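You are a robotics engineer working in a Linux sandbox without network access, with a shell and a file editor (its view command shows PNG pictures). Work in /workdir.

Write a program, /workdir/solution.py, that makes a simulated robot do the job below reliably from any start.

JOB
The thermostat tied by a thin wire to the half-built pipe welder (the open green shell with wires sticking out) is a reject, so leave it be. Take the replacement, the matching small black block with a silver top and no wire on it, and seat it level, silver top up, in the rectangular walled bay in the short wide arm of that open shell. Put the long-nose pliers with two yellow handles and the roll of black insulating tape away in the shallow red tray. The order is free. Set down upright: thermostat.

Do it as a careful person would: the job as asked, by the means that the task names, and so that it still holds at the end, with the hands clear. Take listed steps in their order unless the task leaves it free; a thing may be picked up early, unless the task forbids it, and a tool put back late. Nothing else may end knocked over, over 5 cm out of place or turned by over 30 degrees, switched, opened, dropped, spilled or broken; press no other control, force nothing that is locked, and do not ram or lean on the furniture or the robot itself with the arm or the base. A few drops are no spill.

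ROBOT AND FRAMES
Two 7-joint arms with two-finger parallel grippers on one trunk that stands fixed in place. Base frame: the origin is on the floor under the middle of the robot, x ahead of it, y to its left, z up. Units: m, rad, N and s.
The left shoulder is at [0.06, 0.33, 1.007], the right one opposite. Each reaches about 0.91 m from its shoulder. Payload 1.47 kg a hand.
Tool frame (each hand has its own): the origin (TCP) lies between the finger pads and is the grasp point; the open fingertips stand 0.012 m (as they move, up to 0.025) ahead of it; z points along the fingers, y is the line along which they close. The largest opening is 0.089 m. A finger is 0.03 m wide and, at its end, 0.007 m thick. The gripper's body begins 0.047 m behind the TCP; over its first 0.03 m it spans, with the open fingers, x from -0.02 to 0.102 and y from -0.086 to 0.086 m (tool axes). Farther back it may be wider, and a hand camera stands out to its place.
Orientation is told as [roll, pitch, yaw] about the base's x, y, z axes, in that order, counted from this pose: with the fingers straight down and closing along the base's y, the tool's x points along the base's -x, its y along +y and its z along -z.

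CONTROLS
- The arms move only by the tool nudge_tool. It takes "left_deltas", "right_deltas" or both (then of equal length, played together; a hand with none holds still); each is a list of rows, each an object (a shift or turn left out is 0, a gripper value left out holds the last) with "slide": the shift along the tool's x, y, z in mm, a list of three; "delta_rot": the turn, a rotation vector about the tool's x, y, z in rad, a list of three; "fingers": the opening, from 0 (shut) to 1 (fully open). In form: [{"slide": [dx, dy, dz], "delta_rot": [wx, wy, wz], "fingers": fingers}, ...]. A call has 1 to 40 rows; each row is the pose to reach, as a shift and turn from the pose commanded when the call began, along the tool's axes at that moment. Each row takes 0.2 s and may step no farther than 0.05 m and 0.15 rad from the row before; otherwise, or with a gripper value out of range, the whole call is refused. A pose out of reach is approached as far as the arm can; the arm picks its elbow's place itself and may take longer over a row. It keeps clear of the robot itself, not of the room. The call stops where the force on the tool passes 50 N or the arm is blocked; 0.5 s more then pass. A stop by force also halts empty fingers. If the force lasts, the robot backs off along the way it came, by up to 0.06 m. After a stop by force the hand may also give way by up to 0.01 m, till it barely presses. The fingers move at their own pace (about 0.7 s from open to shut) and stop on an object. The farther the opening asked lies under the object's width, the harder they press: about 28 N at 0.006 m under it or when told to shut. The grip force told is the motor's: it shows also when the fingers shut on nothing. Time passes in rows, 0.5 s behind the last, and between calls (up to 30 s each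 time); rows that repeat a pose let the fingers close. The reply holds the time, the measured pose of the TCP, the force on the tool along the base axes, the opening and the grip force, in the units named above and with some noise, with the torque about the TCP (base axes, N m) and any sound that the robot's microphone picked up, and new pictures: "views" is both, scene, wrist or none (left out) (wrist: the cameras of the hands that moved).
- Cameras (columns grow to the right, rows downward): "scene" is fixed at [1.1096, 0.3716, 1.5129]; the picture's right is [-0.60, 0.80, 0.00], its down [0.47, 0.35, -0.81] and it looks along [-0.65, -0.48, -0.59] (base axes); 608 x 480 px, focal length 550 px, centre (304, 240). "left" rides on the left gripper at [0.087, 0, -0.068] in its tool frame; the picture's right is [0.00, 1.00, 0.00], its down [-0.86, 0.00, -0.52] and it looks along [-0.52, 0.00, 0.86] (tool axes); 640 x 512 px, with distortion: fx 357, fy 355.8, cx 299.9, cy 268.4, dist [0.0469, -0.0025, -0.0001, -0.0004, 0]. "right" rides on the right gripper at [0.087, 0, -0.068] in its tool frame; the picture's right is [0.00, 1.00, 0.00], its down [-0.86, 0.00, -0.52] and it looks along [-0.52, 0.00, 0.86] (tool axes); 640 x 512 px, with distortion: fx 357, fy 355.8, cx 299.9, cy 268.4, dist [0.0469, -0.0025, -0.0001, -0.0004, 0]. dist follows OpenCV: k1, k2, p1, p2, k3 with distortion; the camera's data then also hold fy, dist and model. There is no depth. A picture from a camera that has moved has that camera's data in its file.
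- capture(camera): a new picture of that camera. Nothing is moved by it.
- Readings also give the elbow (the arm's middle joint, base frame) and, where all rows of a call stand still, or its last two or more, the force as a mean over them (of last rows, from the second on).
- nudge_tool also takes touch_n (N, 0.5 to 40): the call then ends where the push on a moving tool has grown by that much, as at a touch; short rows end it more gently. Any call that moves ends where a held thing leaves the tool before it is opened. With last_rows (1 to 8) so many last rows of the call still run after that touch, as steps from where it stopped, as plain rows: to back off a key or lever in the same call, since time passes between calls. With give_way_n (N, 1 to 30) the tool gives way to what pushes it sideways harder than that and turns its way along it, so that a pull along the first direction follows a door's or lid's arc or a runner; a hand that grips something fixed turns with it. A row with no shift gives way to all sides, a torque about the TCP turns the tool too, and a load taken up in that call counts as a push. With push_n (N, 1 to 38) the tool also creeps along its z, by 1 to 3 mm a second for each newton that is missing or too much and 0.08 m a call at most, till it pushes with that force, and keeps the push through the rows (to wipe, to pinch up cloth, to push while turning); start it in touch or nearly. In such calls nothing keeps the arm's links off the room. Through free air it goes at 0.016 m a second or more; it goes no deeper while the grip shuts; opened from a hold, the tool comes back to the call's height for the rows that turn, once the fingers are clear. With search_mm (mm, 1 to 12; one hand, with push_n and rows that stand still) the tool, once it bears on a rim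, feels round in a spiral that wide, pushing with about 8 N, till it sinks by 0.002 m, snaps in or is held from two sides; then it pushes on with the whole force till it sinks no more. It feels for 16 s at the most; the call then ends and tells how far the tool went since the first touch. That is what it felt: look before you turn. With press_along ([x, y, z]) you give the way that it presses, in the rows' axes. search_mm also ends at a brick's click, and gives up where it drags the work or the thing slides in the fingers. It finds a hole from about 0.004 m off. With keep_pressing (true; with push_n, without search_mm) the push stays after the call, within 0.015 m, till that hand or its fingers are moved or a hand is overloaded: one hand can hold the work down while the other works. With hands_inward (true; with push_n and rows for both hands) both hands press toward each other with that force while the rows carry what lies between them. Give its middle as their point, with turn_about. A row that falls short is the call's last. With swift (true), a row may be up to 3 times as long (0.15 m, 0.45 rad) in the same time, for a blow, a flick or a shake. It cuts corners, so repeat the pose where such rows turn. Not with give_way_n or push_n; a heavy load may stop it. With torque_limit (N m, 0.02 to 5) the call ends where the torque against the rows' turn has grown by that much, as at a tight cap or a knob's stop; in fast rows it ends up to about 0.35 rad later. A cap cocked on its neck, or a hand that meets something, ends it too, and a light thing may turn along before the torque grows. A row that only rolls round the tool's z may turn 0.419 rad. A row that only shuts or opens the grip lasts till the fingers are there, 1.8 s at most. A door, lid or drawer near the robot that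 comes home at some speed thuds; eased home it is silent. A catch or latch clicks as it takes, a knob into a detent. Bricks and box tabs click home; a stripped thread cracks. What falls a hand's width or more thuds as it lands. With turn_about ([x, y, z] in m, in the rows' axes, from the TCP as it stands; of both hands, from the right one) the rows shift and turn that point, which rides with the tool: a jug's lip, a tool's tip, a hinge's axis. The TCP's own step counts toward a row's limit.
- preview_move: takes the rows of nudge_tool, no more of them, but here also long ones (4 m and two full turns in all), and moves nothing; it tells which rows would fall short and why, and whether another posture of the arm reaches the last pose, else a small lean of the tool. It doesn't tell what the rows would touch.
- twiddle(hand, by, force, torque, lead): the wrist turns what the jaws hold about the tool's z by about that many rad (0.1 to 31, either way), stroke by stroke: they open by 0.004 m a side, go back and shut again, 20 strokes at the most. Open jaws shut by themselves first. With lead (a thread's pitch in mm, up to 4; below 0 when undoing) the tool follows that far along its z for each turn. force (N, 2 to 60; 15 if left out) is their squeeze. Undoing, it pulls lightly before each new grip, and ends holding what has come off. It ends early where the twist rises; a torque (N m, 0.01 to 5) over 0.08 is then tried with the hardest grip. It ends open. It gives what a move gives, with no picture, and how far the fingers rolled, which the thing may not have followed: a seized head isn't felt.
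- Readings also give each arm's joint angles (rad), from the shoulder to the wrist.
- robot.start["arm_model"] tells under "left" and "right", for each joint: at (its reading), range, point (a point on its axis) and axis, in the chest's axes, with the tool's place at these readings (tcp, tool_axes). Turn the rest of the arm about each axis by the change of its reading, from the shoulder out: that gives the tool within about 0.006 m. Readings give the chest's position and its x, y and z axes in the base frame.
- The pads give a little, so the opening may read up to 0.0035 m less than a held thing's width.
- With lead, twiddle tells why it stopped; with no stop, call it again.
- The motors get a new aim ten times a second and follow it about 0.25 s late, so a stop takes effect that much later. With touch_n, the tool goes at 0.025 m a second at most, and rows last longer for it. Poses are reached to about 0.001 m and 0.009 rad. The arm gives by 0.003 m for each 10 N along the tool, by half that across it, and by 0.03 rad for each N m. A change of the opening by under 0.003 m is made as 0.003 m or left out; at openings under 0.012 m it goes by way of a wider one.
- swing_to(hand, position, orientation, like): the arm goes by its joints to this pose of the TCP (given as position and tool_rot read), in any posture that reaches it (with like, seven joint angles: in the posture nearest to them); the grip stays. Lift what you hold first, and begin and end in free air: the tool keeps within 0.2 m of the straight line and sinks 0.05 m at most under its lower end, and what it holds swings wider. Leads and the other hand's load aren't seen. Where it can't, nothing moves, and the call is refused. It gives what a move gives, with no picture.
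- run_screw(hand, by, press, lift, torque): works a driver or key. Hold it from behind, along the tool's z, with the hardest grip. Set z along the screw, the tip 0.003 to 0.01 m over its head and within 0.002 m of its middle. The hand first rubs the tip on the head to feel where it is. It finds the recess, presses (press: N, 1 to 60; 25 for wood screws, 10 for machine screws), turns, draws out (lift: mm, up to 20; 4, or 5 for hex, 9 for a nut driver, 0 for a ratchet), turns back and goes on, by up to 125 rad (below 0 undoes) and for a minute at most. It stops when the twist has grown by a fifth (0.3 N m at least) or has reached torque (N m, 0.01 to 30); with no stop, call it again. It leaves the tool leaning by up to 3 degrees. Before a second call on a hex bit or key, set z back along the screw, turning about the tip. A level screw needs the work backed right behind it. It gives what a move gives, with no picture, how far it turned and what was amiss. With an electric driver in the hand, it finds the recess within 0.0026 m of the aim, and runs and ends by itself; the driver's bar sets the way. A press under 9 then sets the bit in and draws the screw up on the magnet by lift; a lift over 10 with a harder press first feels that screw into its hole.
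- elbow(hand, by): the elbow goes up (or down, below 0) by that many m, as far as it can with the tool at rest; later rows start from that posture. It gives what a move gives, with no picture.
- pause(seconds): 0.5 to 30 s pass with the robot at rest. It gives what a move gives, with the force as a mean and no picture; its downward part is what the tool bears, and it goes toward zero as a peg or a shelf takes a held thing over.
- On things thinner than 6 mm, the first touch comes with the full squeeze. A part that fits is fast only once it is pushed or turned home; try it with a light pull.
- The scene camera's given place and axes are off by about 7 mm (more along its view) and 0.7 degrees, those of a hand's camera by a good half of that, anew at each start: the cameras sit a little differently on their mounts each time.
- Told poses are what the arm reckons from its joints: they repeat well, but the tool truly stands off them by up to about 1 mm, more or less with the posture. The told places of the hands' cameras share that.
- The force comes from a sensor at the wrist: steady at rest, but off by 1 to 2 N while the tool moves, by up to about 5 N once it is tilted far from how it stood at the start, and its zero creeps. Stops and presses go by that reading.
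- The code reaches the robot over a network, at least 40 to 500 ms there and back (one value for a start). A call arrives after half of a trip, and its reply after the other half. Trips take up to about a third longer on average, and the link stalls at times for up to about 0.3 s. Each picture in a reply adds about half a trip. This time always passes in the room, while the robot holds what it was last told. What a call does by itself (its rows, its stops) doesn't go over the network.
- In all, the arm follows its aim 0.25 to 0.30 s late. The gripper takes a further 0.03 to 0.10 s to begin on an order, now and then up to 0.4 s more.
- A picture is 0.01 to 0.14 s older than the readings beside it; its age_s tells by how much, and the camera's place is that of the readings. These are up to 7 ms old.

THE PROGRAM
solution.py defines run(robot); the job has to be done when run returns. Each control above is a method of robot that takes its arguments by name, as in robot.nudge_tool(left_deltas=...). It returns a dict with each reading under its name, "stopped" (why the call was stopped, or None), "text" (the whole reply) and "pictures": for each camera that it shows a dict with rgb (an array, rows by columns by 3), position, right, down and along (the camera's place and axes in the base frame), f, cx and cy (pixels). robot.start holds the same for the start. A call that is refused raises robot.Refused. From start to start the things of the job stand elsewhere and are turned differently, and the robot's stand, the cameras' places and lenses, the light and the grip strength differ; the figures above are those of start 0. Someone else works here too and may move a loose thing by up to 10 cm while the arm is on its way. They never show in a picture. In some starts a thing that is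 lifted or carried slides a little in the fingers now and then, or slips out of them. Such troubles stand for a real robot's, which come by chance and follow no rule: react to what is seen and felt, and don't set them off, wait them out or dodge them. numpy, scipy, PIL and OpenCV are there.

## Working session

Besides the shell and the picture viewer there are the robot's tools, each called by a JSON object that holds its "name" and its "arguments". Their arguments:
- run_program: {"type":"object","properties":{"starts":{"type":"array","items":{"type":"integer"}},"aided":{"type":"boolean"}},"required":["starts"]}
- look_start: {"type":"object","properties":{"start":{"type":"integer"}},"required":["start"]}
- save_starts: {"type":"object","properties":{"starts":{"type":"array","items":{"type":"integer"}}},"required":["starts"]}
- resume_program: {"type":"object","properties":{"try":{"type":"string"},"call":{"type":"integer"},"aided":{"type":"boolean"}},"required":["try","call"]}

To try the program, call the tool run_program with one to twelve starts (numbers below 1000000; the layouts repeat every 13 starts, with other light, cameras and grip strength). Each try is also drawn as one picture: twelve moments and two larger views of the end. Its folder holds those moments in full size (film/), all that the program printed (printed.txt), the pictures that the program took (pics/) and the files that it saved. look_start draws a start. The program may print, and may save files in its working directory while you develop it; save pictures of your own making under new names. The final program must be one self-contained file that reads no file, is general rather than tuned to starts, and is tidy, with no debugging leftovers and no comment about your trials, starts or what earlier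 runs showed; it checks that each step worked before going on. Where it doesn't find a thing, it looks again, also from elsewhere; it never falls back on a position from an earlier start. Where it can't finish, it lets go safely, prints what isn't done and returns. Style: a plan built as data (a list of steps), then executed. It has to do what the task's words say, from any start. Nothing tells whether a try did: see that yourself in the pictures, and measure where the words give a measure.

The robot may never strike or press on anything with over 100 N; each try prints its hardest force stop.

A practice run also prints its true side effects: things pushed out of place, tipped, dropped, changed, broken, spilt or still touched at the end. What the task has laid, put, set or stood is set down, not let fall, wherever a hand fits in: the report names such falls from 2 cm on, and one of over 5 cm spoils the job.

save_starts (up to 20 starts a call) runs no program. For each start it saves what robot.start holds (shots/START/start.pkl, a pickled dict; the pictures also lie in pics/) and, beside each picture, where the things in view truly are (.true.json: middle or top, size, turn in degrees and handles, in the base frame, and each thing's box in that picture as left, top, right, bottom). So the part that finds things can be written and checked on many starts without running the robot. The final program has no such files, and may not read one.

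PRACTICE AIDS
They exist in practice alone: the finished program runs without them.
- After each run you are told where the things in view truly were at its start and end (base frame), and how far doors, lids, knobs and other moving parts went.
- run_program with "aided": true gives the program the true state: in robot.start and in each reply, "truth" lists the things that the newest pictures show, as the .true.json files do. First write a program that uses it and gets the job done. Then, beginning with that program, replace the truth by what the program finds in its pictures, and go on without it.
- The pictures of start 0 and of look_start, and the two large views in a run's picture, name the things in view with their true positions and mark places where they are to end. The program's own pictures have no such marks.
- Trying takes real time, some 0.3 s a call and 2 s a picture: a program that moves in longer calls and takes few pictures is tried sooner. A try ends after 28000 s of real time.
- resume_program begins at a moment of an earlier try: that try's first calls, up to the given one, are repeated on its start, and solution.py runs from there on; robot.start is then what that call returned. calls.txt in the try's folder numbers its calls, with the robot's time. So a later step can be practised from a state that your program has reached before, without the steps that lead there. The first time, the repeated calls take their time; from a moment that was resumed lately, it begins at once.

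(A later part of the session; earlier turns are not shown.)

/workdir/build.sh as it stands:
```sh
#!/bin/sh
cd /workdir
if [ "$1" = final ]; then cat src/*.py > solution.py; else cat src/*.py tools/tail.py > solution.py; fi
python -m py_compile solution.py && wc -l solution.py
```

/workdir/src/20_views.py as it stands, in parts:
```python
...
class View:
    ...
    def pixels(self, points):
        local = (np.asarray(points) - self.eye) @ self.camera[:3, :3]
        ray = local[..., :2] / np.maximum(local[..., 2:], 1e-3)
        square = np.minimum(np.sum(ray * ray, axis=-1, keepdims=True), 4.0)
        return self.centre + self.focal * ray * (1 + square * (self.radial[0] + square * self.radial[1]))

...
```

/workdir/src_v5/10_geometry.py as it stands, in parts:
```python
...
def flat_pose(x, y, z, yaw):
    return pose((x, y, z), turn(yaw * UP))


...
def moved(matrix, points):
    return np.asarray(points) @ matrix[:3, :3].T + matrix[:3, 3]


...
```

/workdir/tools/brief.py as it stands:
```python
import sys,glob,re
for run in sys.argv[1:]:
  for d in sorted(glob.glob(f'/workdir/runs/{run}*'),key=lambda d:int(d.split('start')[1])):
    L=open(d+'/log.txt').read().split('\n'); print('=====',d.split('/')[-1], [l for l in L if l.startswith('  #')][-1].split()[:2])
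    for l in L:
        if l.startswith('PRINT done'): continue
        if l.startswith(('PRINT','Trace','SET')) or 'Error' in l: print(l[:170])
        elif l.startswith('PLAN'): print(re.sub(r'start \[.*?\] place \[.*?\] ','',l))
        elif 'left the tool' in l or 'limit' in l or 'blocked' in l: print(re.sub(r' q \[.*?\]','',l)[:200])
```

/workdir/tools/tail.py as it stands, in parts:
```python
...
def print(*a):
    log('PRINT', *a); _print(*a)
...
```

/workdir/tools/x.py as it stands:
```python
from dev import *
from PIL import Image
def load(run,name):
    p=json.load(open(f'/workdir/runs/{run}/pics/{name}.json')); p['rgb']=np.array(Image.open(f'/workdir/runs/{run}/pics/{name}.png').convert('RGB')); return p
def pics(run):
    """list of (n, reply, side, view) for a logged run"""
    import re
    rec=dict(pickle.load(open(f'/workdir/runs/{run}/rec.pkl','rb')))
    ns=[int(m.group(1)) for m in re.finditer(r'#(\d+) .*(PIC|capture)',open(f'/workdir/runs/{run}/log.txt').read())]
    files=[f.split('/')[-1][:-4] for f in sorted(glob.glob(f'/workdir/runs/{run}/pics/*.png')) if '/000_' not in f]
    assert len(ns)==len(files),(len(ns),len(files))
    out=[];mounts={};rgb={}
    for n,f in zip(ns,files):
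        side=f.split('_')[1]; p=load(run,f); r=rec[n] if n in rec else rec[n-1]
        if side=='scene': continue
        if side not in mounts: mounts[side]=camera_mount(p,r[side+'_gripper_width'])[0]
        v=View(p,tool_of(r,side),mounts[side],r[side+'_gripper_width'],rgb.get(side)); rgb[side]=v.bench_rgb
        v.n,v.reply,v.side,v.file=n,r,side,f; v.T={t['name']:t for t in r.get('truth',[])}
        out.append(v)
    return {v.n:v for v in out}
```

```bash
cd /workdir; python tools/brief.py 034_start311 | cut -c1-220; cat runs/034_start311/printed.txt | tail -12
```

```text
===== 034_start311 ['#412', '1157.3']
PLAN thermostat right Bench cost 8.2 pads [ 0.   0.  17.4] open 43 lean 17>17 tilt 0>0 gaps pick 6.7 place 28.2 body 35.0 3.0s
SET DOWN thermostat off [-0.5 -0.5  0.4 -3.6 -0.   0. ] tips 7.9
PLAN thermostat left Bay cost 3.2 pads [ 0.  0. 26.] open 16 lean -0>-0 tilt 0>0 gaps pick 32.1 place 2.8 body 2.0 3.3s
SET DOWN thermostat off [ 0.4  0.4 -0.6  0.9  1.   1.6] tips 20.7
SET DOWN thermostat off [-0.1 -0.  -0.6  0.8  3.   1.6] tips 20.0
PLAN tape right Tray cost 20.2 pads [ 0.   0.  13.8] open 78 lean 25>27 tilt 0>2 gaps pick 86.9 place 2.0 body 7.2 4.9s
SET DOWN tape off [ 0.6  0.1  5.3 -2.3  5.1 -2.7] tips 14.2
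PRINT put the insulating tape in the red tray: the tray is no longer where it was; looking again
PLAN tape right Tray cost 47.9 pads [ 0.  0. 11.] open 78 lean 38>35 tilt 1>3 gaps pick 87.0 place 8.6 body 6.4 3.7s
SET DOWN tape off [ 0.2 -0.4 -1.1 -3.2 -9.1  1.3] tips 3.8
PLAN tape right Tray cost 48.9 pads [ 0.  0. 11.] open 78 lean 37>36 tilt 1>2 gaps pick 5.4 place 12.8 body 6.6 3.7s
PLAN tape right Tray cost 48.9 pads [ 0.  0. 11.] open 78 lean 37>36 tilt 1>2 gaps pick 5.4 place 12.8 body 6.6 12.7s
SET DOWN tape off [ 0.5  0.   3.5  2.  -0.6 -3. ] tips 5.2
PLAN tape right Tray cost 48.6 pads [ 0.  0. 11.] open 78 lean 38>37 tilt 0>2 gaps pick 7.4 place 11.8 body 6.4 2.8s
PLAN tape right Tray cost 48.6 pads [ 0.  0. 11.] open 78 lean 38>37 tilt 0>2 gaps pick 7.4 place 11.8 body 6.4 8.2s
SET DOWN tape off [ 0.7  0.1  1.4 -3.4 -4.  -1.7] tips 3.9
PLAN tape right Tray cost 48.5 pads [ 0.  0. 11.] open 78 lean 38>37 tilt 1>1 gaps pick 7.6 place 6.4 body 6.6 2.6s
PLAN tape right Tray cost 48.5 pads [ 0.  0. 11.] open 78 lean 38>37 tilt 1>1 gaps pick 7.6 place 6.4 body 6.6 7.4s
SET DOWN tape off [ 0.8 -0.2  3.6 -6.2 -2.3  0.2] tips 5.5
PLAN tape right Tray cost 49.4 pads [ 0.  0. 11.] open 69 lean 34>38 tilt 5>3 gaps pick 7.2 place 6.2 body 6.4 2.4s
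PLAN tape right Tray cost 49.4 pads [ 0.  0. 11.] open 69 lean 34>38 tilt 5>3 gaps pick 7.2 place 6.2 body 6.4 7.6s
SET DOWN tape off [ 0.6 -0.1  2.   0.2 -1.   3.5] tips 7.7
PLAN tape right Tray cost 49.1 pads [ 0.  0. 11.] open 69 lean 38>38 tilt 2>2 gaps pick 5.0 place 12.0 body 6.4 2.2s
PLAN tape right Tray cost 49.1 pads [ 0.  0. 11.] open 69 lean 38>38 tilt 2>2 gaps pick 5.0 place 12.0 body 6.4 7.1s
SET DOWN tape off [ 0.4 -0.   3.3 -5.6  0.7 -0.2] tips 6.4
PLAN tape right Tray cost 47.9 pads [ 0.  0. 11.] open 78 lean 39>38 tilt 2>0 gaps pick 6.6 place 6.4 body 5.4 2.6s
PLAN tape right Tray cost 47.9 pads [ 0.  0. 11.] open 78 lean 39>38 tilt 2>0 gaps pick 6.6 place 6.4 body 5.4 7.3s
SET DOWN tape off [ 0.6  0.   0.7 -2.1 -2.5 -2.1] tips 1.9
PLAN tape right Tray cost 49.9 pads [ 0.  0. 11.] open 69 lean 34>37 tilt 4>1 gaps pick 4.4 place 6.6 body 6.2 3.2s
PLAN tape right Tray cost 49.9 pads [ 0.  0. 11.] open 69 lean 34>37 tilt 4>1 gaps pick 4.4 place 6.6 body 6.2 8.7s
  #199 563.8 nudge r n=1 [0.8638, -0.1584, 0.8376] w 0.0 21.8 F [-0.5, 0.7, 1.7] el 1.0941   stopped in row 1 (right hand): the held thing left the tool; the commanded pose is now the measured one
PRINT put the long-nose pliers in the red tray: the fingers did not close on the tape; looking again
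PLAN tape right Tray cost 55.6 pads [ 0.   0.  13.8] open 69 lean 51>51 tilt 2>1 gaps pick 3.6 place 7.0 body 13.0 2.5s
PLAN tape right Tray cost 55.6 pads [ 0.   0.  13.8] open 69 lean 51>51 tilt 2>1 gaps pick 3.6 place 7.0 body 13.0 8.3s
SET DOWN tape off [ 0.2  0.8  5.  -0.4  0.9 -1.2] tips 13.5
PLAN tape right Tray cost 48.6 pads [ 0.  0. 11.] open 78 lean 39>39 tilt 2>2 gaps pick 19.1 place 12.5 body 7.2 2.6s
PLAN tape right Tray cost 48.6 pads [ 0.  0. 11.] open 78 lean 39>39 tilt 2>2 gaps pick 19.1 place 12.5 body 7.2 8.1s
SET DOWN tape off [ 0.1  0.5 -0.1  0.  -2.4 -2.1] tips 6.3
PRINT put the long-nose pliers in the red tray: the tray is no longer where it was; looking again
PLAN tape right Tray cost 48.5 pads [ 0.  0. 11.] open 78 lean 36>38 tilt 2>1 gaps pick 23.4 place 5.9 body 8.8 1.8s
PLAN tape right Tray cost 48.5 pads [ 0.  0. 11.] open 78 lean 36>38 tilt 2>1 gaps pick 23.4 place 5.9 body 8.8 6.4s
SET DOWN tape off [ 0.5  0.2 -0.1 -6.6 -4.7 -3.7] tips 8.0
PLAN tape right Tray cost 47.0 pads [ 0.  0. 11.] open 69 lean 33>33 tilt 5>1 gaps pick 7.0 place 7.1 body 6.6 3.1s
PLAN tape right Tray cost 47.0 pads [ 0.  0. 11.] open 69 lean 33>33 tilt 5>1 gaps pick 7.0 place 7.1 body 6.6 9.5s
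SET DOWN tape off [ 0.3 -0.2  3.5 -1.4 -2.4  0.3] tips 5.8
PLAN tape right Tray cost 47.8 pads [ 0.  0. 11.] open 78 lean 27>32 tilt 5>2 gaps pick 5.0 place 8.2 body 8.6 3.1s
PLAN tape right Tray cost 47.8 pads [ 0.  0. 11.] open 78 lean 27>32 tilt 5>2 gaps pick 5.0 place 8.2 body 8.6 8.9s
SET DOWN tape off [ 0.  -0.2  0.9 -3.3 -6.3 -4.3] tips 6.2
PLAN tape right Tray cost 47.1 pads [ 0.  0. 11.] open 78 lean 35>38 tilt 4>2 gaps pick 6.9 place 5.9 body 8.8 3.6s
PLAN tape right Tray cost 47.1 pads [ 0.  0. 11.] open 78 lean 35>38 tilt 4>2 gaps pick 6.9 place 5.9 body 8.8 9.3s
SET DOWN tape off [ 0.1 -0.4  0.3 -5.1 -0.7  3.5] tips 3.2
PLAN tape right Tray cost 46.2 pads [ 0.  0. 11.] open 78 lean 33>32 tilt 2>1 gaps pick 6.0 place 7.8 body 6.6 2.4s
PLAN tape right Tray cost 46.2 pads [ 0.  0. 11.] open 78 lean 33>32 tilt 2>1 gaps pick 6.0 place 7.8 body 6.6 7.6s
SET DOWN tape off [ 0.2 -0.2  1.8 -1.6 -0.1 -0.1] tips 4.9
PLAN tape right Tray cost 46.7 pads [ 0.  0. 11.] open 78 lean 31>32 tilt 2>2 gaps pick 5.1 place 7.7 body 8.8 2.2s
PLAN tape right Tray cost 46.7 pads [ 0.  0. 11.] open 78 lean 31>32 tilt 2>2 gaps pick 5.1 place 7.7 body 8.8 7.3s
  #352 981.6 nudge r n=5 [0.8517, -0.173, 0.867] w 0.0171 3.0 F [0.1, 1.3, -0.2] el 1.114  PIC stopped in row 5 (right hand): the held thing left the tool; the commanded pose is now the measured one
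PRINT put the long-nose pliers in the red tray: the right arm stopped in row 5 (right hand): the held thing left the tool; the commanded pose is now the measured one; loo
PLAN tape right Tray cost 46.5 pads [ 0.  0. 11.] open 78 lean 32>32 tilt 1>2 gaps pick 5.0 place 9.8 body 11.0 3.4s
PLAN tape right Tray cost 46.5 pads [ 0.  0. 11.] open 78 lean 32>32 tilt 1>2 gaps pick 5.0 place 9.8 body 11.0 10.4s
  #362 1013.0 nudge r n=6 [0.8509, -0.1732, 0.869] w 0.0289 3.2 F [0.3, 1.2, 0.1] el 1.122  PIC stopped in row 6 (right hand): the held thing left the tool; the commanded pose is now the measured one
PRINT put the long-nose pliers in the red tray: the right arm stopped in row 6 (right hand): the held thing left the tool; the commanded pose is now the measured one; loo
PLAN tape right Tray cost 46.2 pads [ 0.  0. 11.] open 78 lean 33>32 tilt 2>2 gaps pick 5.0 place 6.3 body 6.6 3.1s
PLAN tape right Tray cost 46.2 pads [ 0.  0. 11.] open 78 lean 33>32 tilt 2>2 gaps pick 5.0 place 6.3 body 6.6 8.7s
SET DOWN tape off [ 0.4  0.1  1.  -1.7  0.3 -2.7] tips 4.6
PLAN tape right Tray cost 47.5 pads [ 0.  0. 11.] open 69 lean 34>38 tilt 4>1 gaps pick 5.7 place 7.5 body 10.6 3.3s
PLAN tape right Tray cost 47.5 pads [ 0.  0. 11.] open 69 lean 34>38 tilt 4>1 gaps pick 5.7 place 7.5 body 10.6 8.8s
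SET DOWN tape off [-0.1 -0.1  1.1 -3.   3.3  2.1] tips 4.6
PRINT NOT DONE: put the long-nose pliers in the red tray
put the insulating tape in the red tray: the tray is no longer where it was; looking again
put the long-nose pliers in the red tray: the fingers did not close on the tape; looking again
put the long-nose pliers in the red tray: the tray is no longer where it was; looking again
put the long-nose pliers in the red tray: the right arm stopped in row 5 (right hand): the held thing left the tool; the commanded pose is now the measured one; looking again
put the long-nose pliers in the red tray: the right arm stopped in row 6 (right hand): the held thing left the tool; the commanded pose is now the measured one; looking again
done: seat the spare thermostat in the shell's bay
done: put the insulating tape in the red tray
NOT DONE: put the long-nose pliers in the red tray
```

View /workdir/runs/034_start311/film.png

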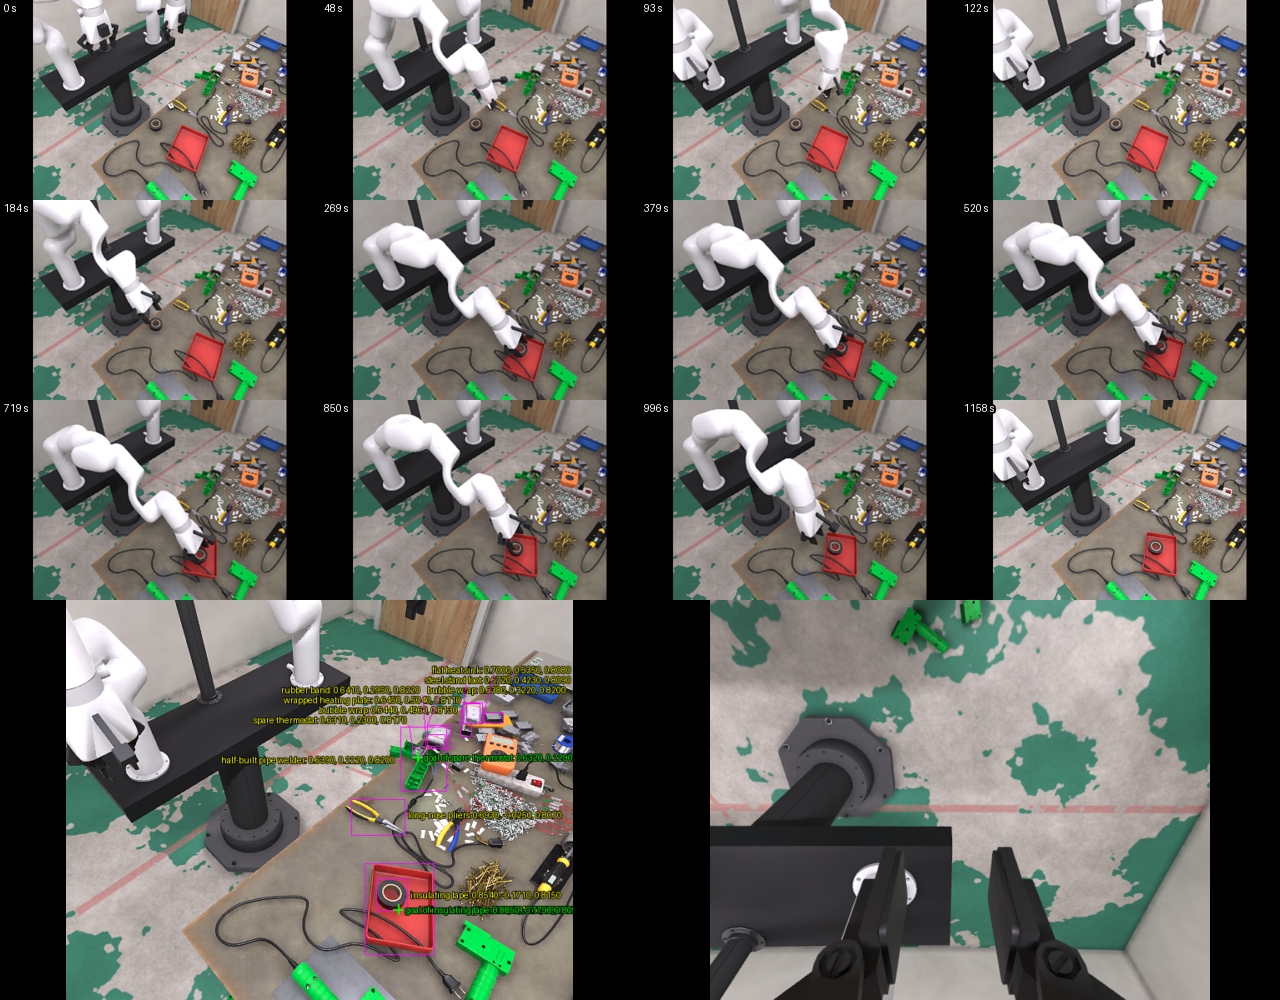

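```bash
cd /workdir; grep -n "LOCATED tray\|refit tray\|PLAN tape\|PRINT\|CHANGE" runs/034_start311/log.txt | cut -c1-150 | head -40; cat tools/lg.sh
```

```text
77:LOCATED tray [ 835.1 -197.1  801.7    2.2   19.3] 
81:PLAN tape right Tray cost 20.2 pads [ 0.   0.  13.8] open 78 lean 25>27 tilt 0>2 start [ 651.6 -209.8  799.5    0.2   15. ] place [ 825.  -241.   8
91:    refit tray support 0.20 moved [  4.1  -4.5   2.8   2.3   4.6 -26.5] 
98:PRINT put the insulating tape in the red tray: the tray is no longer where it was; looking again
105:LOCATED tray [ 902.  -177.5  804.9    2.7   20.1] 
111:PLAN tape right Tray cost 47.9 pads [ 0.  0. 11.] open 78 lean 38>35 tilt 1>3 start [ 650.9 -209.4  799.     0.6   15. ] place [ 870.6 -161.3  807
121:    refit tray support 0.93 moved [ -0.9  -0.3  -0.9  -6.7 -10.3  -3.2] 
129:    CHANGE 0.0845 
132:    CHANGE 0.0001 
137:LOCATED tray [ 901.7 -178.   802.     2.2   20.2] 
147:LOCATED tray [ 902.4 -177.7  803.     2.1   20.2] 
157:PLAN tape right Tray cost 48.9 pads [ 0.  0. 11.] open 78 lean 37>36 tilt 1>2 start [ 871.5 -160.9  806.8    0.7   -0. ] place [ 872.1 -164.6  801
158:PLAN tape right Tray cost 48.9 pads [ 0.  0. 11.] open 78 lean 37>36 tilt 1>2 start [ 871.5 -160.9  806.8    0.7   -0. ] place [ 872.1 -164.6  801
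168:    refit tray support 0.70 moved [ -1.2  -0.6   2.2  31.8 -17.2 -12.8] 
176:    CHANGE 0.0014 
179:    CHANGE 0.0004 
184:LOCATED tray [ 902.9 -177.1  802.7    1.7   20.2] 
194:PLAN tape right Tray cost 48.6 pads [ 0.  0. 11.] open 78 lean 38>37 tilt 0>2 start [ 872.3 -165.4  806.5    0.5   15. ] place [ 872.6 -164.1  801
195:PLAN tape right Tray cost 48.6 pads [ 0.  0. 11.] open 78 lean 38>37 tilt 0>2 start [ 872.3 -165.4  806.5    0.5   15. ] place [ 872.6 -164.1  801
205:    refit tray support 0.84 moved [-0.9 -0.9  2.4 27.   3.8  4.2] 
213:    CHANGE 0.0002 
218:LOCATED tray [ 903.3 -176.7  802.2    1.2   20.2] 
228:PLAN tape right Tray cost 48.5 pads [ 0.  0. 11.] open 78 lean 38>37 tilt 1>1 start [ 874.  -164.8  805.7    0.6   15. ] place [ 871.1 -158.1  800
229:PLAN tape right Tray cost 48.5 pads [ 0.  0. 11.] open 78 lean 38>37 tilt 1>1 start [ 874.  -164.8  805.7    0.6   15. ] place [ 871.1 -158.1  800
239:    refit tray support 0.81 moved [ -1.   -1.1   2.5  22.3 -13.8  -1.3] 
247:    CHANGE 0.0253 
250:    CHANGE 0.0031 
253:    CHANGE 0.0000 
258:LOCATED tray [ 902.1 -175.8  804.     1.9   20.6] 
268:PLAN tape right Tray cost 49.4 pads [ 0.  0. 11.] open 69 lean 34>38 tilt 5>3 start [ 868.1 -159.7  808.9    4.5   14.4] place [ 869.7 -157.2  801
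269:PLAN tape right Tray cost 49.4 pads [ 0.  0. 11.] open 69 lean 34>38 tilt 5>3 start [ 868.1 -159.7  808.9    4.5   14.4] place [ 869.7 -157.2  801
279:    refit tray support 0.92 moved [-0.9 -1.6  2.8 11.4  4.  -4.6] 
287:    CHANGE 0.0044 
290:    CHANGE 0.0660 
293:    CHANGE 0.0001 
298:LOCATED tray [ 901.4 -173.7  801.     3.4   21. ] 
308:PLAN tape right Tray cost 49.1 pads [ 0.  0. 11.] open 69 lean 38>38 tilt 2>2 start [ 868.7 -156.2  806.4    1.5   15.3] place [ 871.8 -165.4  804
309:PLAN tape right Tray cost 49.1 pads [ 0.  0. 11.] open 69 lean 38>38 tilt 2>2 start [ 868.7 -156.2  806.4    1.5   15.3] place [ 871.8 -165.4  804
319:    refit tray support 0.93 moved [-1.6 -0.4  0.2  0.7  0.7 -2.3] 
327:    CHANGE 0.0270 
#!/bin/sh
# lg.sh run from to
awk -v a=$2 -v b=$3 '/^  #/{n=substr($1,2)+0} n>=a&&n<=b' runs/$1/log.txt | sed -e 's/ q \[[^]]*\] el [0-9.]*//' -e 's/nudge //' -e 's/stopped in row \([0-9]*\) ([a-z]* hand): /STOP \1 /' -e 's/the force on the tool changed.*/touch/' | cut -c1-${4:-170}
```

```bash
cd /workdir; tools/lg.sh 034_start311 33 52 150; grep -l "no longer where" runs/*/printed.txt | while read f; do echo $f $(grep -o "the [a-z ]* is no longer" $f | sort | uniq -c | tr '\n' ' '); done; ls runs/034_start311
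```

```text
  #33 111.5 l n=3 [0.6319, 0.2291, 0.8854] w 0.0141 0.1 F [0.3, -0.5, -0.3]   
  #34 114.5 l n=10 [0.5728, 0.2408, 0.9255] w 0.0361 0.0 F [0.4, -0.4, 0.3]  PIC 
    spot shell r=0.03 3.3s 0.93*0.85 [632.5 228.9 800.6   0.   16.8] 0.81*0.46 [627.3 245.4 799.6   0.   17.1] 0.79*0.38 [641.3 198.1 800.4   0.   17.
    spot thermostat r=0.025 0.2s 0.98*0.96 [631.5 228.3 803.2   0.  102.2]
LOCATED shell [632.5 228.9 800.6   0.   16.8] 
  #35 119.6 l n=2 [0.5715, 0.2393, 0.9056] w 0.0361 0.1 F [0.1, -0.4, 0.1]  PIC 
    spot thermostat r=0.03 0.2s 0.98*0.95 [631.7 228.6 803.2   0.  102.4]
  #36 121.6 l n=3 [0.5604, 0.1801, 0.9055] w 0.0361 0.0 F [-0.2, -0.3, -0.1]  PIC 
    aslant thermostat support 0.93 at [631.5 228.2 803.2   1.4 102.6] 3.0s 
LOCATED thermostat [631.7 228.6 803.2   0.  102.4] 
  #37 127.5 l n=9 [0.399, 0.4501, 1.0799] w 0.0361 0.1 F [0.1, -0.5, 0.0]   
  #38 131.2 r n=13 [0.7692, -0.2041, 0.9913] w 0.035 0.1 F [-0.2, 0.4, 0.0]  PIC 
    spot tray r=0.03 0.2s 0.99*0.75 [ 835.1 -197.1  801.7    2.2   19.3]
LOCATED tray [ 835.1 -197.1  801.7    2.2   19.3] 
  #39 133.7 r n=6 [0.593, -0.2203, 0.9461] w 0.035 0.1 F [-0.1, 0.8, -0.1]  PIC 
    spot tape r=0.03 0.1s 0.98*1.00 [ 651.6 -209.8  799.5    0.2    0. ]
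LOCATED tape [ 651.6 -209.8  799.5    0.2    0. ] 
PLAN tape right Tray cost 20.2 pads [ 0.   0.  13.8] open 78 lean 25>27 tilt 0>2 start [ 651.6 -209.8  799.5    0.2   15. ] place [ 825.  -241.   802.
  #40 140.6 r n=4 [0.6424, -0.2121, 0.8855] w 0.0783 0.1 F [-0.2, 0.5, 0.2]  PIC 
    refit tape support 0.98 moved [ -0.4  -0.7  -0.4 -45.3  -5.6   0. ] 
  #41 142.2 r n=2 [0.6518, -0.2075, 0.8633] w 0.0783 0.0 F [-0.6, 0.5, 0.0]   
  #42 144.5 r n=7 [0.6525, -0.2089, 0.8326] w 0.0783 0.1 F [-0.1, 0.6, -0.1] touch  
  #43 146.4 r n=1 [0.6515, -0.2094, 0.8332] w 0.0616 27.9 F [0.0, 0.6, 0.1]   
  #44 148.8 r n=7 [0.6516, -0.2089, 0.8755] w 0.0616 27.0 F [-0.2, 0.8, -0.3]  PIC 
    held tape support 0.98 moved [ 0.2  0.2 -0.   0.5 30.1 -0.8] at [ 651.3 -210.5  841.4    3.    14.9] 0.1s 
  #45 152.1 r n=10 [0.8244, -0.243, 0.8749] w 0.0616 26.8 F [0.1, 0.3, -0.2]  PIC 
    held tape support 0.90 moved [-0.2 -0.  -0.6  0.3 23.4  2.1] at [ 824.4 -242.1  840.2    1.    49.6] 0.1s 
    refit tray support 0.20 moved [  4.1  -4.5   2.8   2.3   4.6 -26.5] 
  #46 153.8 r n=2 [0.8243, -0.243, 0.875] w 0.0616 26.9 F [0.0, 0.3, -0.2]  PIC 
  #47 157.9 r n=15 [0.6493, -0.2092, 0.8759] w 0.0612 26.8 F [-0.4, 0.7, 0.1]   
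  #48 160.8 r n=9 [0.6506, -0.2091, 0.8421] w 0.0612 27.2 F [-0.2, 0.7, -0.2] touch  
  #49 162.9 r n=7 [0.651, -0.2088, 0.839] w 0.0612 26.9 F [-0.1, 0.6, 0.8] touch  STOP 6 touch
SET DOWN tape off [ 0.6  0.1  5.3 -2.3  5.1 -2.7] tips 14.2
  #50 164.2 r n=1 [0.6508, -0.2089, 0.839] w 0.0665 0.0 F [-0.1, 0.7, 0.1]   
PRINT put the insulating tape in the red tray: the tray is no longer where it was; looking again
  #51 166.0 r n=4 [0.65, -0.209, 0.8847] w 0.0665 0.0 F [-0.1, 1.5, 0.0]   
  #52 167.9 r n=5 [0.7653, -0.2092, 0.9914] w 0.0365 0.1 F [0.0, 0.3, -0.2]  PIC 
    spot tray r=0.03 0.2s
    spot tray r=0.13 0.6s 0.78*0.85 [ 904.2 -176.5  804.8    2.7   20.4] 0.69*0.58 [ 916.  -148.6  797.5    1.5  110.2] 0.67*0.37 [ 899.2 -179.1  804.
runs/010_start13/printed.txt 1 the shell is no longer
runs/010_start20/printed.txt 1 the thermostat is no longer
runs/012_start24/printed.txt 1 the thermostat is no longer 1 the tray is no longer
runs/012_start28/printed.txt 3 the tray is no longer
runs/012_start30/printed.txt 1 the thermostat is no longer
runs/015_start28/printed.txt 1 the thermostat is no longer
runs/015_start33/printed.txt 1 the thermostat is no longer
runs/015_start38/printed.txt 1 the shell is no longer
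runs/023_start3/printed.txt 1 the tray is no longer
runs/023_start9/printed.txt 4 the tape is no longer
runs/025_start0/printed.txt 1 the thermostat is no longer
runs/025_start1/printed.txt 1 the thermostat is no longer
runs/025_start10/printed.txt 1 the thermostat is no longer
runs/027_start215/printed.txt 1 the thermostat is no longer
runs/027_start217/printed.txt 1 the tray is no longer
runs/034_start311/printed.txt 2 the tray is no longer
calls.txt
film
film.png
log.txt
pics
printed.txt
rec.pkl
solution.py
```

```bash
cd /workdir; cat tools/trays.py; cat tools/sh.py
```

```text
import sys,re,glob,numpy as np
for d in sorted(glob.glob(f'/workdir/runs/{sys.argv[1]}*')):
    out=[];first=None
    for l in open(d+'/log.txt'):
        if l.startswith('LOCATED tray'):
            v=np.array([float(x) for x in re.search(r'\[(.*?)\]',l).group(1).split()])
            first=v if first is None else first
            s=f'({v[0]-first[0]:.0f},{v[1]-first[1]:.0f},{(v[4]-first[4]+90)%180-90:.0f}d t{v[3]:.0f})'
            if not out or out[-1]!=s: out.append(s)
        elif 'CHANGE' in l: out.append('~%.0f'%(1e3*float(l.split()[1])))
        elif l.startswith('SET DOWN'): out.append(l.split()[2][:2].upper())
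        elif 'left the tool' in l and l.startswith('  #'): out.append('X')
    print(d.split('/')[-1],' '.join(out)[:330])
from x import *
# sh.py run scale cols n...   (n or n:x0,y0,w,h)
run,sc,cols=sys.argv[1],float(sys.argv[2]),int(sys.argv[3]); V=pics(run); ims=[]
for a in sys.argv[4:]:
    n,*box=a.split(":"); n=str(min(V,key=lambda k:abs(k-int(n)))); im=V[int(n)].rgb[:,:,::-1].astype(np.uint8); k=sc
    if box:
        x,y,w=map(int,box[0].split(',')); im=im[y:y+int(w*.8),x:x+w]; k=sc*640/w
    im=cv2.resize(im,(int(640*sc),int(512*sc)),interpolation=cv2.INTER_CUBIC if k>1 else cv2.INTER_AREA); cv2.putText(im,n,(4,16),0,0.6,(0,255,255),2); ims.append(im)
while len(ims)%cols: ims.append(0*ims[0])
cv2.imwrite('/workdir/view/a.png',np.vstack([np.hstack(ims[i:i+cols]) for i in range(0,len(ims),cols)]))
```

```bash
cd /workdir/tools; python sh.py 034_start311 0.6 3 38 39 40 44 45 52; cd ..; for r in 012_start24 012_start28 023_start3; do python tools/trays.py $r; grep -n "LOCATED tray" runs/$r/log.txt | cut -c1-140 | head -5; done
```

```text
012_start24 X TH TH TH TH (0,0,0d t1) X (-0,-0,0d t1) TA (-0,1,0d t1) TA (-0,0,0d t1) PL (-0,0,0d t1) X (-0,-1,1d t1) (-1,-2,1d t1) (-0,-2,1d t1) (-0,-1,1d t1) (-0,-2,1d t1) (-0,-1,1d t1) (-0,-2,1d t1) (-0,-1,1d t1) (-0,-2,1d t1) (-0,-1,1d t1) (-0,-2,1d t1) (-0,-1,1d t1) (-0,-2,1d t1) (-1,-1,1d t1)
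141:LOCATED tray [ 819.3 -166.6  801.5    1.1   90.2] TRUE [0.819, -0.167, 0.817] yaw -90.0 tilt 1 [0.8, 0.833]
157:LOCATED tray [ 819.1 -166.7  801.5    1.2   90.2] TRUE [0.819, -0.167, 0.817] yaw -90.0 tilt 1 [0.8, 0.833]
185:LOCATED tray [ 819.1 -165.9  801.9    1.2   90.3] TRUE [0.819, -0.167, 0.817] yaw -90.0 tilt 1 [0.8, 0.833]
211:LOCATED tray [ 818.9 -166.2  799.8    0.8   90.2] TRUE [0.819, -0.167, 0.815] yaw -90.0 tilt 0 [0.8, 0.83]
223:LOCATED tray [ 818.9 -166.4  799.7    0.7   90.3] TRUE [0.819, -0.167, 0.815] yaw -90.0 tilt 0 [0.8, 0.83]
012_start28 TH (0,0,0d t1) TA (-1,5,-7d t1) (-1,6,-7d t1) PL (-1,6,-7d t1) X (-0,5,-7d t1) PL (-1,5,-7d t1) PL (-0,5,-7d t2) PL (-4,4,-6d t2) (-4,3,-6d t2) (-4,4,-6d t2) PL (-15,-3,0d t2) PL PL PL PL (-14,-2,-0d t2) PL (-16,-2,-1d t2) PL (-16,-2,-1d t2) PL (-19,-3,-0d t2) PL (-54,-8,4d t2) (-48,-5,-0d t2) (-44,-4,-3d t2) (-40,-3,-5d t2) (-2
54:LOCATED tray [ 724.1 -209.   800.7    0.7  160.7] TRUE [0.725, -0.209, 0.816] yaw -19.0 tilt 1 [0.8, 0.833]
80:LOCATED tray [ 723.2 -203.6  803.     1.4  153.7] TRUE [0.724, -0.203, 0.818] yaw -26.0 tilt 2 [0.8, 0.836]
92:LOCATED tray [ 722.8 -203.4  802.8    1.4  153.7] TRUE [0.724, -0.203, 0.818] yaw -26.0 tilt 2 [0.8, 0.836]
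120:LOCATED tray [ 722.9 -203.3  802.7    1.4  153.8] TRUE [0.724, -0.203, 0.818] yaw -26.0 tilt 2 [0.8, 0.836]
148:LOCATED tray [ 723.7 -203.8  802.5    1.3  153.8] TRUE [0.724, -0.204, 0.818] yaw -26.0 tilt 2 [0.8, 0.836]
023_start3 TH TH TH (0,0,0d t1) (0,-0,-0d t1) (-0,0,0d t1) TA (-0,0,-0d t1) (-0,-1,-0d t1) (5,-12,0d t1) PL (3,-19,-0d t1) PL (3,-20,0d t1) (4,-20,0d t1)
120:LOCATED tray [ 766.2 -172.4  800.9    1.4   88.4] TRUE [0.768, -0.172, 0.817] yaw -91.0 tilt 1 [0.8, 0.833]
139:LOCATED tray [ 766.4 -172.7  799.     0.8   88.3] TRUE [0.768, -0.172, 0.815] yaw -91.0 tilt 0 [0.8, 0.83]
151:LOCATED tray [ 765.9 -172.4  799.     0.9   88.4] TRUE [0.768, -0.172, 0.815] yaw -91.0 tilt 0 [0.8, 0.83]
178:LOCATED tray [ 765.8 -172.2  798.7    0.9   88.3] TRUE [0.768, -0.172, 0.815] yaw -91.0 tilt 0 [0.8, 0.83]
200:LOCATED tray [ 765.9 -173.3  798.8    0.9   88.3] TRUE [0.768, -0.173, 0.815] yaw -91.0 tilt 0 [0.8, 0.83]
```

View /workdir/view/a.png

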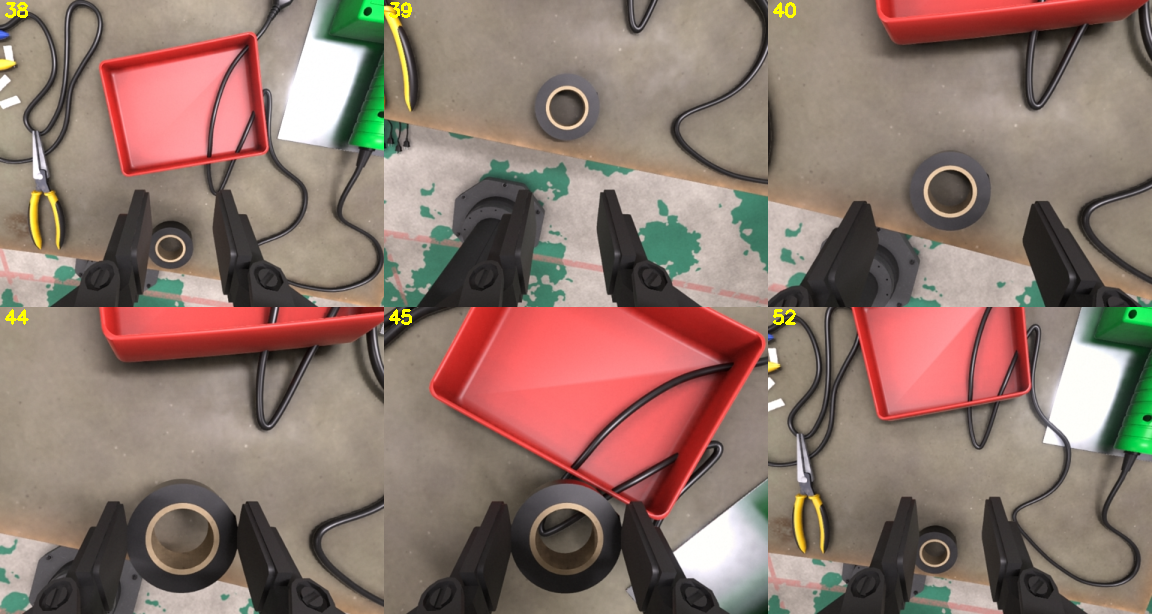

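```bash
cd /workdir; cat > solution.py <<'EOF'
def run(robot):
    def show(r, tag):
        for t in r.get("truth", []):
            if "tray" in t["name"]:
                print(tag, r["time"], t.get("centre"), t.get("yaw"), t.get("tilt"))
    show(robot.capture(camera="scene"), "now")
    for _ in range(4):
        robot.pause(seconds=1.0)
        show(robot.capture(camera="scene"), "later")
EOF
sed -n 36,42p runs/034_start311/calls.txt | cut -c1-150
```

```text
36 121.6 s nudge_tool
37 127.5 s nudge_tool
38 131.2 s nudge_tool
39 133.7 s nudge_tool
40 140.6 s nudge_tool
41 142.2 s nudge_tool
42 144.5 s nudge_tool
```

{"name": "resume_program", "arguments": {"try": "034_start311", "call": 38, "aided": true}}

```text
start 311: the program crashed; ended at 132 s after 1 calls; force stops 0; side effects: none; picture: runs/035_start311/film.png
truly, at the start (base frame, m): spare thermostat middle [0.627, -0.084, 0.815], turned 163.0 degrees; thermostat bay of the half-built welder top [0.632, 0.229, 0.802], turned -73.0 degrees; long-nose pliers middle [0.684, -0.035, 0.805], turned -176.0 degrees; thermostat tray middle [0.835, -0.197, 0.821], turned 20.0 degrees; insulating tape middle [0.651, -0.21, 0.809], turned 38.0 degrees; cord brown core middle [0.667, 0.21, 0.823]; black lamp link middle [0.655, 0.231, 0.813]; short red lamp lead middle [0.665, 0.247, 0.826]; half-built pipe welder middle [0.639, 0.222, 0.82], turned -73.0 degrees; short lead sleeve middle [0.669, 0.255, 0.829], turned -23.0 degrees; rubber band middle [0.641, 0.295, 0.822]; long red lamp lead middle [0.704, 0.224, 0.826]; cord blue core middle [0.715, 0.208, 0.823]; bubble wrap middle [0.638, 0.322, 0.82], its own corners [[0.642, 0.369, 0.817], [0.662, 0.295, 0.827], [0.68, 0.283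, 0.826], [0.65, 0.365, 0.809]], 44% lying open; long-nose pliers moving arm middle [0.658, -0.058, 0.805], turned to 0.0 degrees (shut 0.0, open -14.0); splice sleeve middle [0.721, 0.225, 0.827], turned -8.0 degrees
truly, at the end (base frame, m): spare thermostat middle [0.631, 0.23, 0.817], turned 102.0 degrees; thermostat bay of the half-built welder top [0.632, 0.229, 0.802], turned -73.0 degrees; long-nose pliers middle [0.693, -0.025, 0.807], turned -172.0 degrees; thermostat tray middle [0.835, -0.197, 0.821], turned 20.0 degrees; insulating tape middle [0.651, -0.21, 0.809], turned 38.0 degrees; finished welder flex middle [0.755, -0.344, 0.808]; long-nose pliers moving arm middle [0.669, -0.049, 0.807], turned to 0.0 degrees (shut 0.0, open -14.0); half-built welder flex middle [0.84, -0.023, 0.804]; finished welder plug middle [0.974, -0.282, 0.81], turned 88.0 degrees; wide sleeve middle [0.806, 0.016, 0.801], turned -60.0 degrees; finished welder dial middle [0.966, -0.387, 0.853], turned to 0.0 degrees (shut 0.0, open 240.0); wide sleeve middle [0.824, 0.027, 0.801], turned -40.0 degrees; wide sleeve middle [0.858, 0.016, 0.801], turned 9.0 degrees; long brass bolt middle [0.96, -0.047, 0.806], turned 64.0 degrees; long brass bolt middle [0.967, -0.046, 0.813], turned 132.0 degrees; long brass bolt middle [0.969, -0.045, 0.806], turned 64.0 degrees
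truly, parts that move: long-nose pliers moving arm turns from 0 (shut) to -14 (open) degrees: 0 at the start, 0 to 0 on the way, 0 at the end; finished welder dial turns from 0 (shut) to 240 (open) degrees: 0 at the start, 0 to 0 on the way, 0 at the end
Traceback (most recent call last):
  File "solution.py", line 6, in run
    show(robot.capture(camera="scene"), "now")
    ~~~~^^^^^^^^^^^^^^^^^^^^^^^^^^^^^^^^^^^^^^
  File "solution.py", line 5, in show
    print(tag, r["time"], t.get("centre"), t.get("yaw"), t.get("tilt"))
               ~^^^^^^^^
KeyError: 'time'
```

{"name": "resume_program", "arguments": {"try": "034_start311", "call": 40, "aided": true}}

```text
start 311: the program crashed; ended at 142 s after 1 calls; force stops 0; side effects: none; picture: runs/036_start311/film.png
truly, at the start (base frame, m): spare thermostat middle [0.627, -0.084, 0.815], turned 163.0 degrees; thermostat bay of the half-built welder top [0.632, 0.229, 0.802], turned -73.0 degrees; long-nose pliers middle [0.684, -0.035, 0.805], turned -176.0 degrees; thermostat tray middle [0.835, -0.197, 0.821], turned 20.0 degrees; insulating tape middle [0.651, -0.21, 0.809], turned 38.0 degrees; cord brown core middle [0.667, 0.21, 0.823]; black lamp link middle [0.655, 0.231, 0.813]; short red lamp lead middle [0.665, 0.247, 0.826]; half-built pipe welder middle [0.639, 0.222, 0.82], turned -73.0 degrees; short lead sleeve middle [0.669, 0.255, 0.829], turned -23.0 degrees; rubber band middle [0.641, 0.295, 0.822]; long red lamp lead middle [0.704, 0.224, 0.826]; cord blue core middle [0.715, 0.208, 0.823]; bubble wrap middle [0.638, 0.322, 0.82], its own corners [[0.642, 0.369, 0.817], [0.662, 0.295, 0.827], [0.68, 0.283, 0.826], [0.65, 0.365, 0.809]], 44% lying open;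 long-nose pliers moving arm middle [0.658, -0.058, 0.805], turned to 0.0 degrees (shut 0.0, open -14.0); splice sleeve middle [0.721, 0.225, 0.827], turned -8.0 degrees
truly, at the end (base frame, m): spare thermostat middle [0.631, 0.23, 0.817], turned 102.0 degrees; thermostat bay of the half-built welder top [0.632, 0.229, 0.802], turned -73.0 degrees; long-nose pliers middle [0.693, -0.025, 0.807], turned -172.0 degrees; thermostat tray middle [0.835, -0.197, 0.821], turned 20.0 degrees; insulating tape middle [0.651, -0.21, 0.809], turned 38.0 degrees; long-nose pliers moving arm middle [0.669, -0.049, 0.807], turned to 0.0 degrees (shut 0.0, open -14.0); finished welder flex middle [0.755, -0.344, 0.808]; half-built welder flex middle [0.84, -0.023, 0.804]; wide sleeve middle [0.806, 0.016, 0.801], turned -60.0 degrees; wide sleeve middle [0.824, 0.027, 0.801], turned -40.0 degrees; cord grommet middle [0.727, 0.115, 0.808], turned -80.0 degrees; wide sleeve middle [0.858, 0.016, 0.801], turned 9.0 degrees; wide sleeve middle [0.818, 0.062, 0.802], turned -26.0 degrees; wide sleeve middle [0.8, 0.079, 0.801], turned -103.0 degrees; wire stripping pliers middle [0.844, 0.077, 0.806], turned -76.0 degrees; finished welder plug middle [0.974, -0.282, 0.81], turned 88.0 degrees
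truly, parts that move: long-nose pliers moving arm turns from 0 (shut) to -14 (open) degrees: 0 at the start, 0 to 0 on the way, 0 at the end
Traceback (most recent call last):
  File "solution.py", line 6, in run
    show(robot.capture(camera="scene"), "now")
    ~~~~^^^^^^^^^^^^^^^^^^^^^^^^^^^^^^^^^^^^^^
  File "solution.py", line 5, in show
    print(tag, r["time"], t.get("centre"), t.get("yaw"), t.get("tilt"))
               ~^^^^^^^^
KeyError: 'time'
```

```bash
cd /workdir; sed -i 's/r\["time"\], //' solution.py; cat solution.py | sed -n 5p
```

```text
                print(tag, t.get("centre"), t.get("yaw"), t.get("tilt"))
```

{"name": "resume_program", "arguments": {"try": "034_start311", "call": 42, "aided": true}}

```text
start 311: the program ran to its end; ended at 155 s after 9 calls; force stops 0; side effects: none; picture: runs/037_start311/film.png
truly, at the start (base frame, m): spare thermostat middle [0.627, -0.084, 0.815], turned 163.0 degrees; thermostat bay of the half-built welder top [0.632, 0.229, 0.802], turned -73.0 degrees; long-nose pliers middle [0.684, -0.035, 0.805], turned -176.0 degrees; thermostat tray middle [0.835, -0.197, 0.821], turned 20.0 degrees; insulating tape middle [0.651, -0.21, 0.809], turned 38.0 degrees; cord brown core middle [0.667, 0.21, 0.823]; black lamp link middle [0.655, 0.231, 0.813]; short red lamp lead middle [0.665, 0.247, 0.826]; half-built pipe welder middle [0.639, 0.222, 0.82], turned -73.0 degrees; short lead sleeve middle [0.669, 0.255, 0.829], turned -23.0 degrees; rubber band middle [0.641, 0.295, 0.822]; long red lamp lead middle [0.704, 0.224, 0.826]; cord blue core middle [0.715, 0.208, 0.823]; bubble wrap middle [0.638, 0.322, 0.82], its own corners [[0.642, 0.369, 0.817], [0.662, 0.295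, 0.827], [0.68, 0.283, 0.826], [0.65, 0.365, 0.809]], 44% lying open; long-nose pliers moving arm middle [0.658, -0.058, 0.805], turned to 0.0 degrees (shut 0.0, open -14.0); splice sleeve middle [0.721, 0.225, 0.827], turned -8.0 degrees
truly, at the end (base frame, m): spare thermostat middle [0.631, 0.23, 0.817], turned 102.0 degrees; thermostat bay of the half-built welder top [0.632, 0.229, 0.802], turned -73.0 degrees; long-nose pliers middle [0.693, -0.025, 0.807], turned -172.0 degrees; thermostat tray middle [0.835, -0.197, 0.821], turned 20.0 degrees; insulating tape middle [0.651, -0.21, 0.809], turned 38.0 degrees; long-nose pliers moving arm middle [0.669, -0.049, 0.807], turned to 0.0 degrees (shut 0.0, open -14.0); finished welder flex middle [0.755, -0.344, 0.808]; half-built welder flex middle [0.84, -0.023, 0.804]; wide sleeve middle [0.806, 0.016, 0.801], turned -60.0 degrees; wide sleeve middle [0.824, 0.027, 0.801], turned -40.0 degrees; wide sleeve middle [0.858, 0.016, 0.801], turned 9.0 degrees; cord grommet middle [0.727, 0.115, 0.808], turned -80.0 degrees; wide sleeve middle [0.818, 0.062, 0.802], turned -26.0 degrees; wide sleeve middle [0.8, 0.079, 0.801], turned -103.0 degrees; wire stripping pliers middle [0.844, 0.077, 0.806], turned -76.0 degrees; finished welder plug middle [0.974, -0.282, 0.81], turned 88.0 degrees
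truly, parts that move: long-nose pliers moving arm turns from 0 (shut) to -14 (open) degrees: 0 at the start, 0 to 0 on the way, 0 at the end
now [0.835, -0.197, 0.821] 20.0 4
later [0.835, -0.197, 0.821] 20.0 4
later [0.835, -0.197, 0.821] 20.0 4
later [0.835, -0.197, 0.821] 20.0 4
later [0.835, -0.197, 0.821] 20.0 4
```

{"name": "resume_program", "arguments": {"try": "034_start311", "call": 52, "aided": true}}

```text
start 311: the program ran to its end; ended at 179 s after 9 calls; force stops 0; side effects: none; picture: runs/038_start311/film.png
truly, at the start (base frame, m): spare thermostat middle [0.627, -0.084, 0.815], turned 163.0 degrees; thermostat bay of the half-built welder top [0.632, 0.229, 0.802], turned -73.0 degrees; long-nose pliers middle [0.684, -0.035, 0.805], turned -176.0 degrees; thermostat tray middle [0.835, -0.197, 0.821], turned 20.0 degrees; insulating tape middle [0.651, -0.21, 0.809], turned 38.0 degrees; cord brown core middle [0.667, 0.21, 0.823]; black lamp link middle [0.655, 0.231, 0.813]; short red lamp lead middle [0.665, 0.247, 0.826]; half-built pipe welder middle [0.639, 0.222, 0.82], turned -73.0 degrees; short lead sleeve middle [0.669, 0.255, 0.829], turned -23.0 degrees; rubber band middle [0.641, 0.295, 0.822]; long red lamp lead middle [0.704, 0.224, 0.826]; cord blue core middle [0.715, 0.208, 0.823]; bubble wrap middle [0.638, 0.322, 0.82], its own corners [[0.642, 0.369, 0.817], [0.662, 0.295, 0.827], [0.68, 0.283, 0.826], [0.65, 0.365, 0.809]], 44% lying open; long-nose pliers moving arm middle [0.658, -0.058, 0.805], turned to 0.0 degrees (shut 0.0, open -14.0); splice sleeve middle [0.721, 0.225, 0.827], turned -8.0 degrees
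truly, at the end (base frame, m): spare thermostat middle [0.631, 0.23, 0.817], turned 102.0 degrees; thermostat bay of the half-built welder top [0.632, 0.229, 0.802], turned -73.0 degrees; long-nose pliers middle [0.693, -0.025, 0.807], turned -172.0 degrees; thermostat tray middle [0.836, -0.196, 0.819], turned 20.0 degrees; insulating tape middle [0.652, -0.21, 0.809], turned 34.0 degrees; finished welder flex middle [0.755, -0.344, 0.807]; long-nose pliers moving arm middle [0.669, -0.049, 0.807], turned to 0.0 degrees (shut 0.0, open -14.0); half-built welder flex middle [0.84, -0.023, 0.804]; finished welder plug middle [0.976, -0.282, 0.808], turned 156.0 degrees; wide sleeve middle [0.806, 0.016, 0.801], turned -60.0 degrees; wide sleeve middle [0.824, 0.027, 0.801], turned -40.0 degrees; wide sleeve middle [0.858, 0.016, 0.801], turned 9.0 degrees; long brass bolt middle [0.96, -0.047, 0.806], turned 64.0 degrees; long brass bolt middle [0.967, -0.046, 0.813], turned 132.0 degrees; long brass bolt middle [0.969, -0.045, 0.806], turned 64.0 degrees; wide sleeve middle [0.834, 0.038, 0.801], turned 4.0 degrees
truly, parts that move: long-nose pliers moving arm turns from 0 (shut) to -14 (open) degrees: 0 at the start, 0 to 0 on the way, 0 at the end
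now [0.836, -0.196, 0.819] 20.0 4
later [0.836, -0.196, 0.819] 20.0 4
later [0.836, -0.196, 0.819] 20.0 4
later [0.836, -0.196, 0.819] 20.0 4
later [0.836, -0.196, 0.819] 20.0 4
```

```bash
cd /workdir; ./build.sh final; cd tools; cat x.py | head -40; cat > p1.py <<'EOF'
from x import *
V=pics('034_start311'); ims=[]
for n in (38,39,40,44,45,46):
    if n not in V: continue
    v=V[n]; im=v.rgb[:,:,::-1].astype(np.uint8).copy()
    for (x,y,yaw),c in (((.8351,-.1971,19.3),(0,255,0)),((.902,-.1775,20.1),(255,255,0))):
        T=flat_pose(x,y,.802,np.radians(yaw))
        P=v.pixels(moved(T,np.array([(-.065,-.085,.03),(.065,-.085,.03),(.065,.085,.03),(-.065,.085,.03)])))
        cv2.polylines(im,[P.astype(np.int32)],True,c,2)
    im=cv2.resize(im,None,fx=.6,fy=.6); cv2.putText(im,str(n),(4,16),0,.6,(0,255,255),2); ims.append(im)
while len(ims)%3: ims.append(0*ims[0])
cv2.imwrite('/workdir/view/a.png',np.vstack([np.hstack(ims[i:i+3]) for i in range(0,len(ims),3)]))
EOF
python p1.py
```

```text
1653 solution.py
from dev import *
from PIL import Image
def load(run,name):
    p=json.load(open(f'/workdir/runs/{run}/pics/{name}.json')); p['rgb']=np.array(Image.open(f'/workdir/runs/{run}/pics/{name}.png').convert('RGB')); return p
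def pics(run):
    """list of (n, reply, side, view) for a logged run"""
    import re
    rec=dict(pickle.load(open(f'/workdir/runs/{run}/rec.pkl','rb')))
    ns=[int(m.group(1)) for m in re.finditer(r'#(\d+) .*(PIC|capture)',open(f'/workdir/runs/{run}/log.txt').read())]
    files=[f.split('/')[-1][:-4] for f in sorted(glob.glob(f'/workdir/runs/{run}/pics/*.png')) if '/000_' not in f]
    assert len(ns)==len(files),(len(ns),len(files))
    out=[];mounts={};rgb={}
    for n,f in zip(ns,files):
        side=f.split('_')[1]; p=load(run,f); r=rec[n] if n in rec else rec[n-1]
        if side=='scene': continue
        if side not in mounts: mounts[side]=camera_mount(p,r[side+'_gripper_width'])[0]
        v=View(p,tool_of(r,side),mounts[side],r[side+'_gripper_width'],rgb.get(side)); rgb[side]=v.bench_rgb
        v.n,v.reply,v.side,v.file=n,r,side,f; v.T={t['name']:t for t in r.get('truth',[])}
        out.append(v)
    return {v.n:v for v in out}
```

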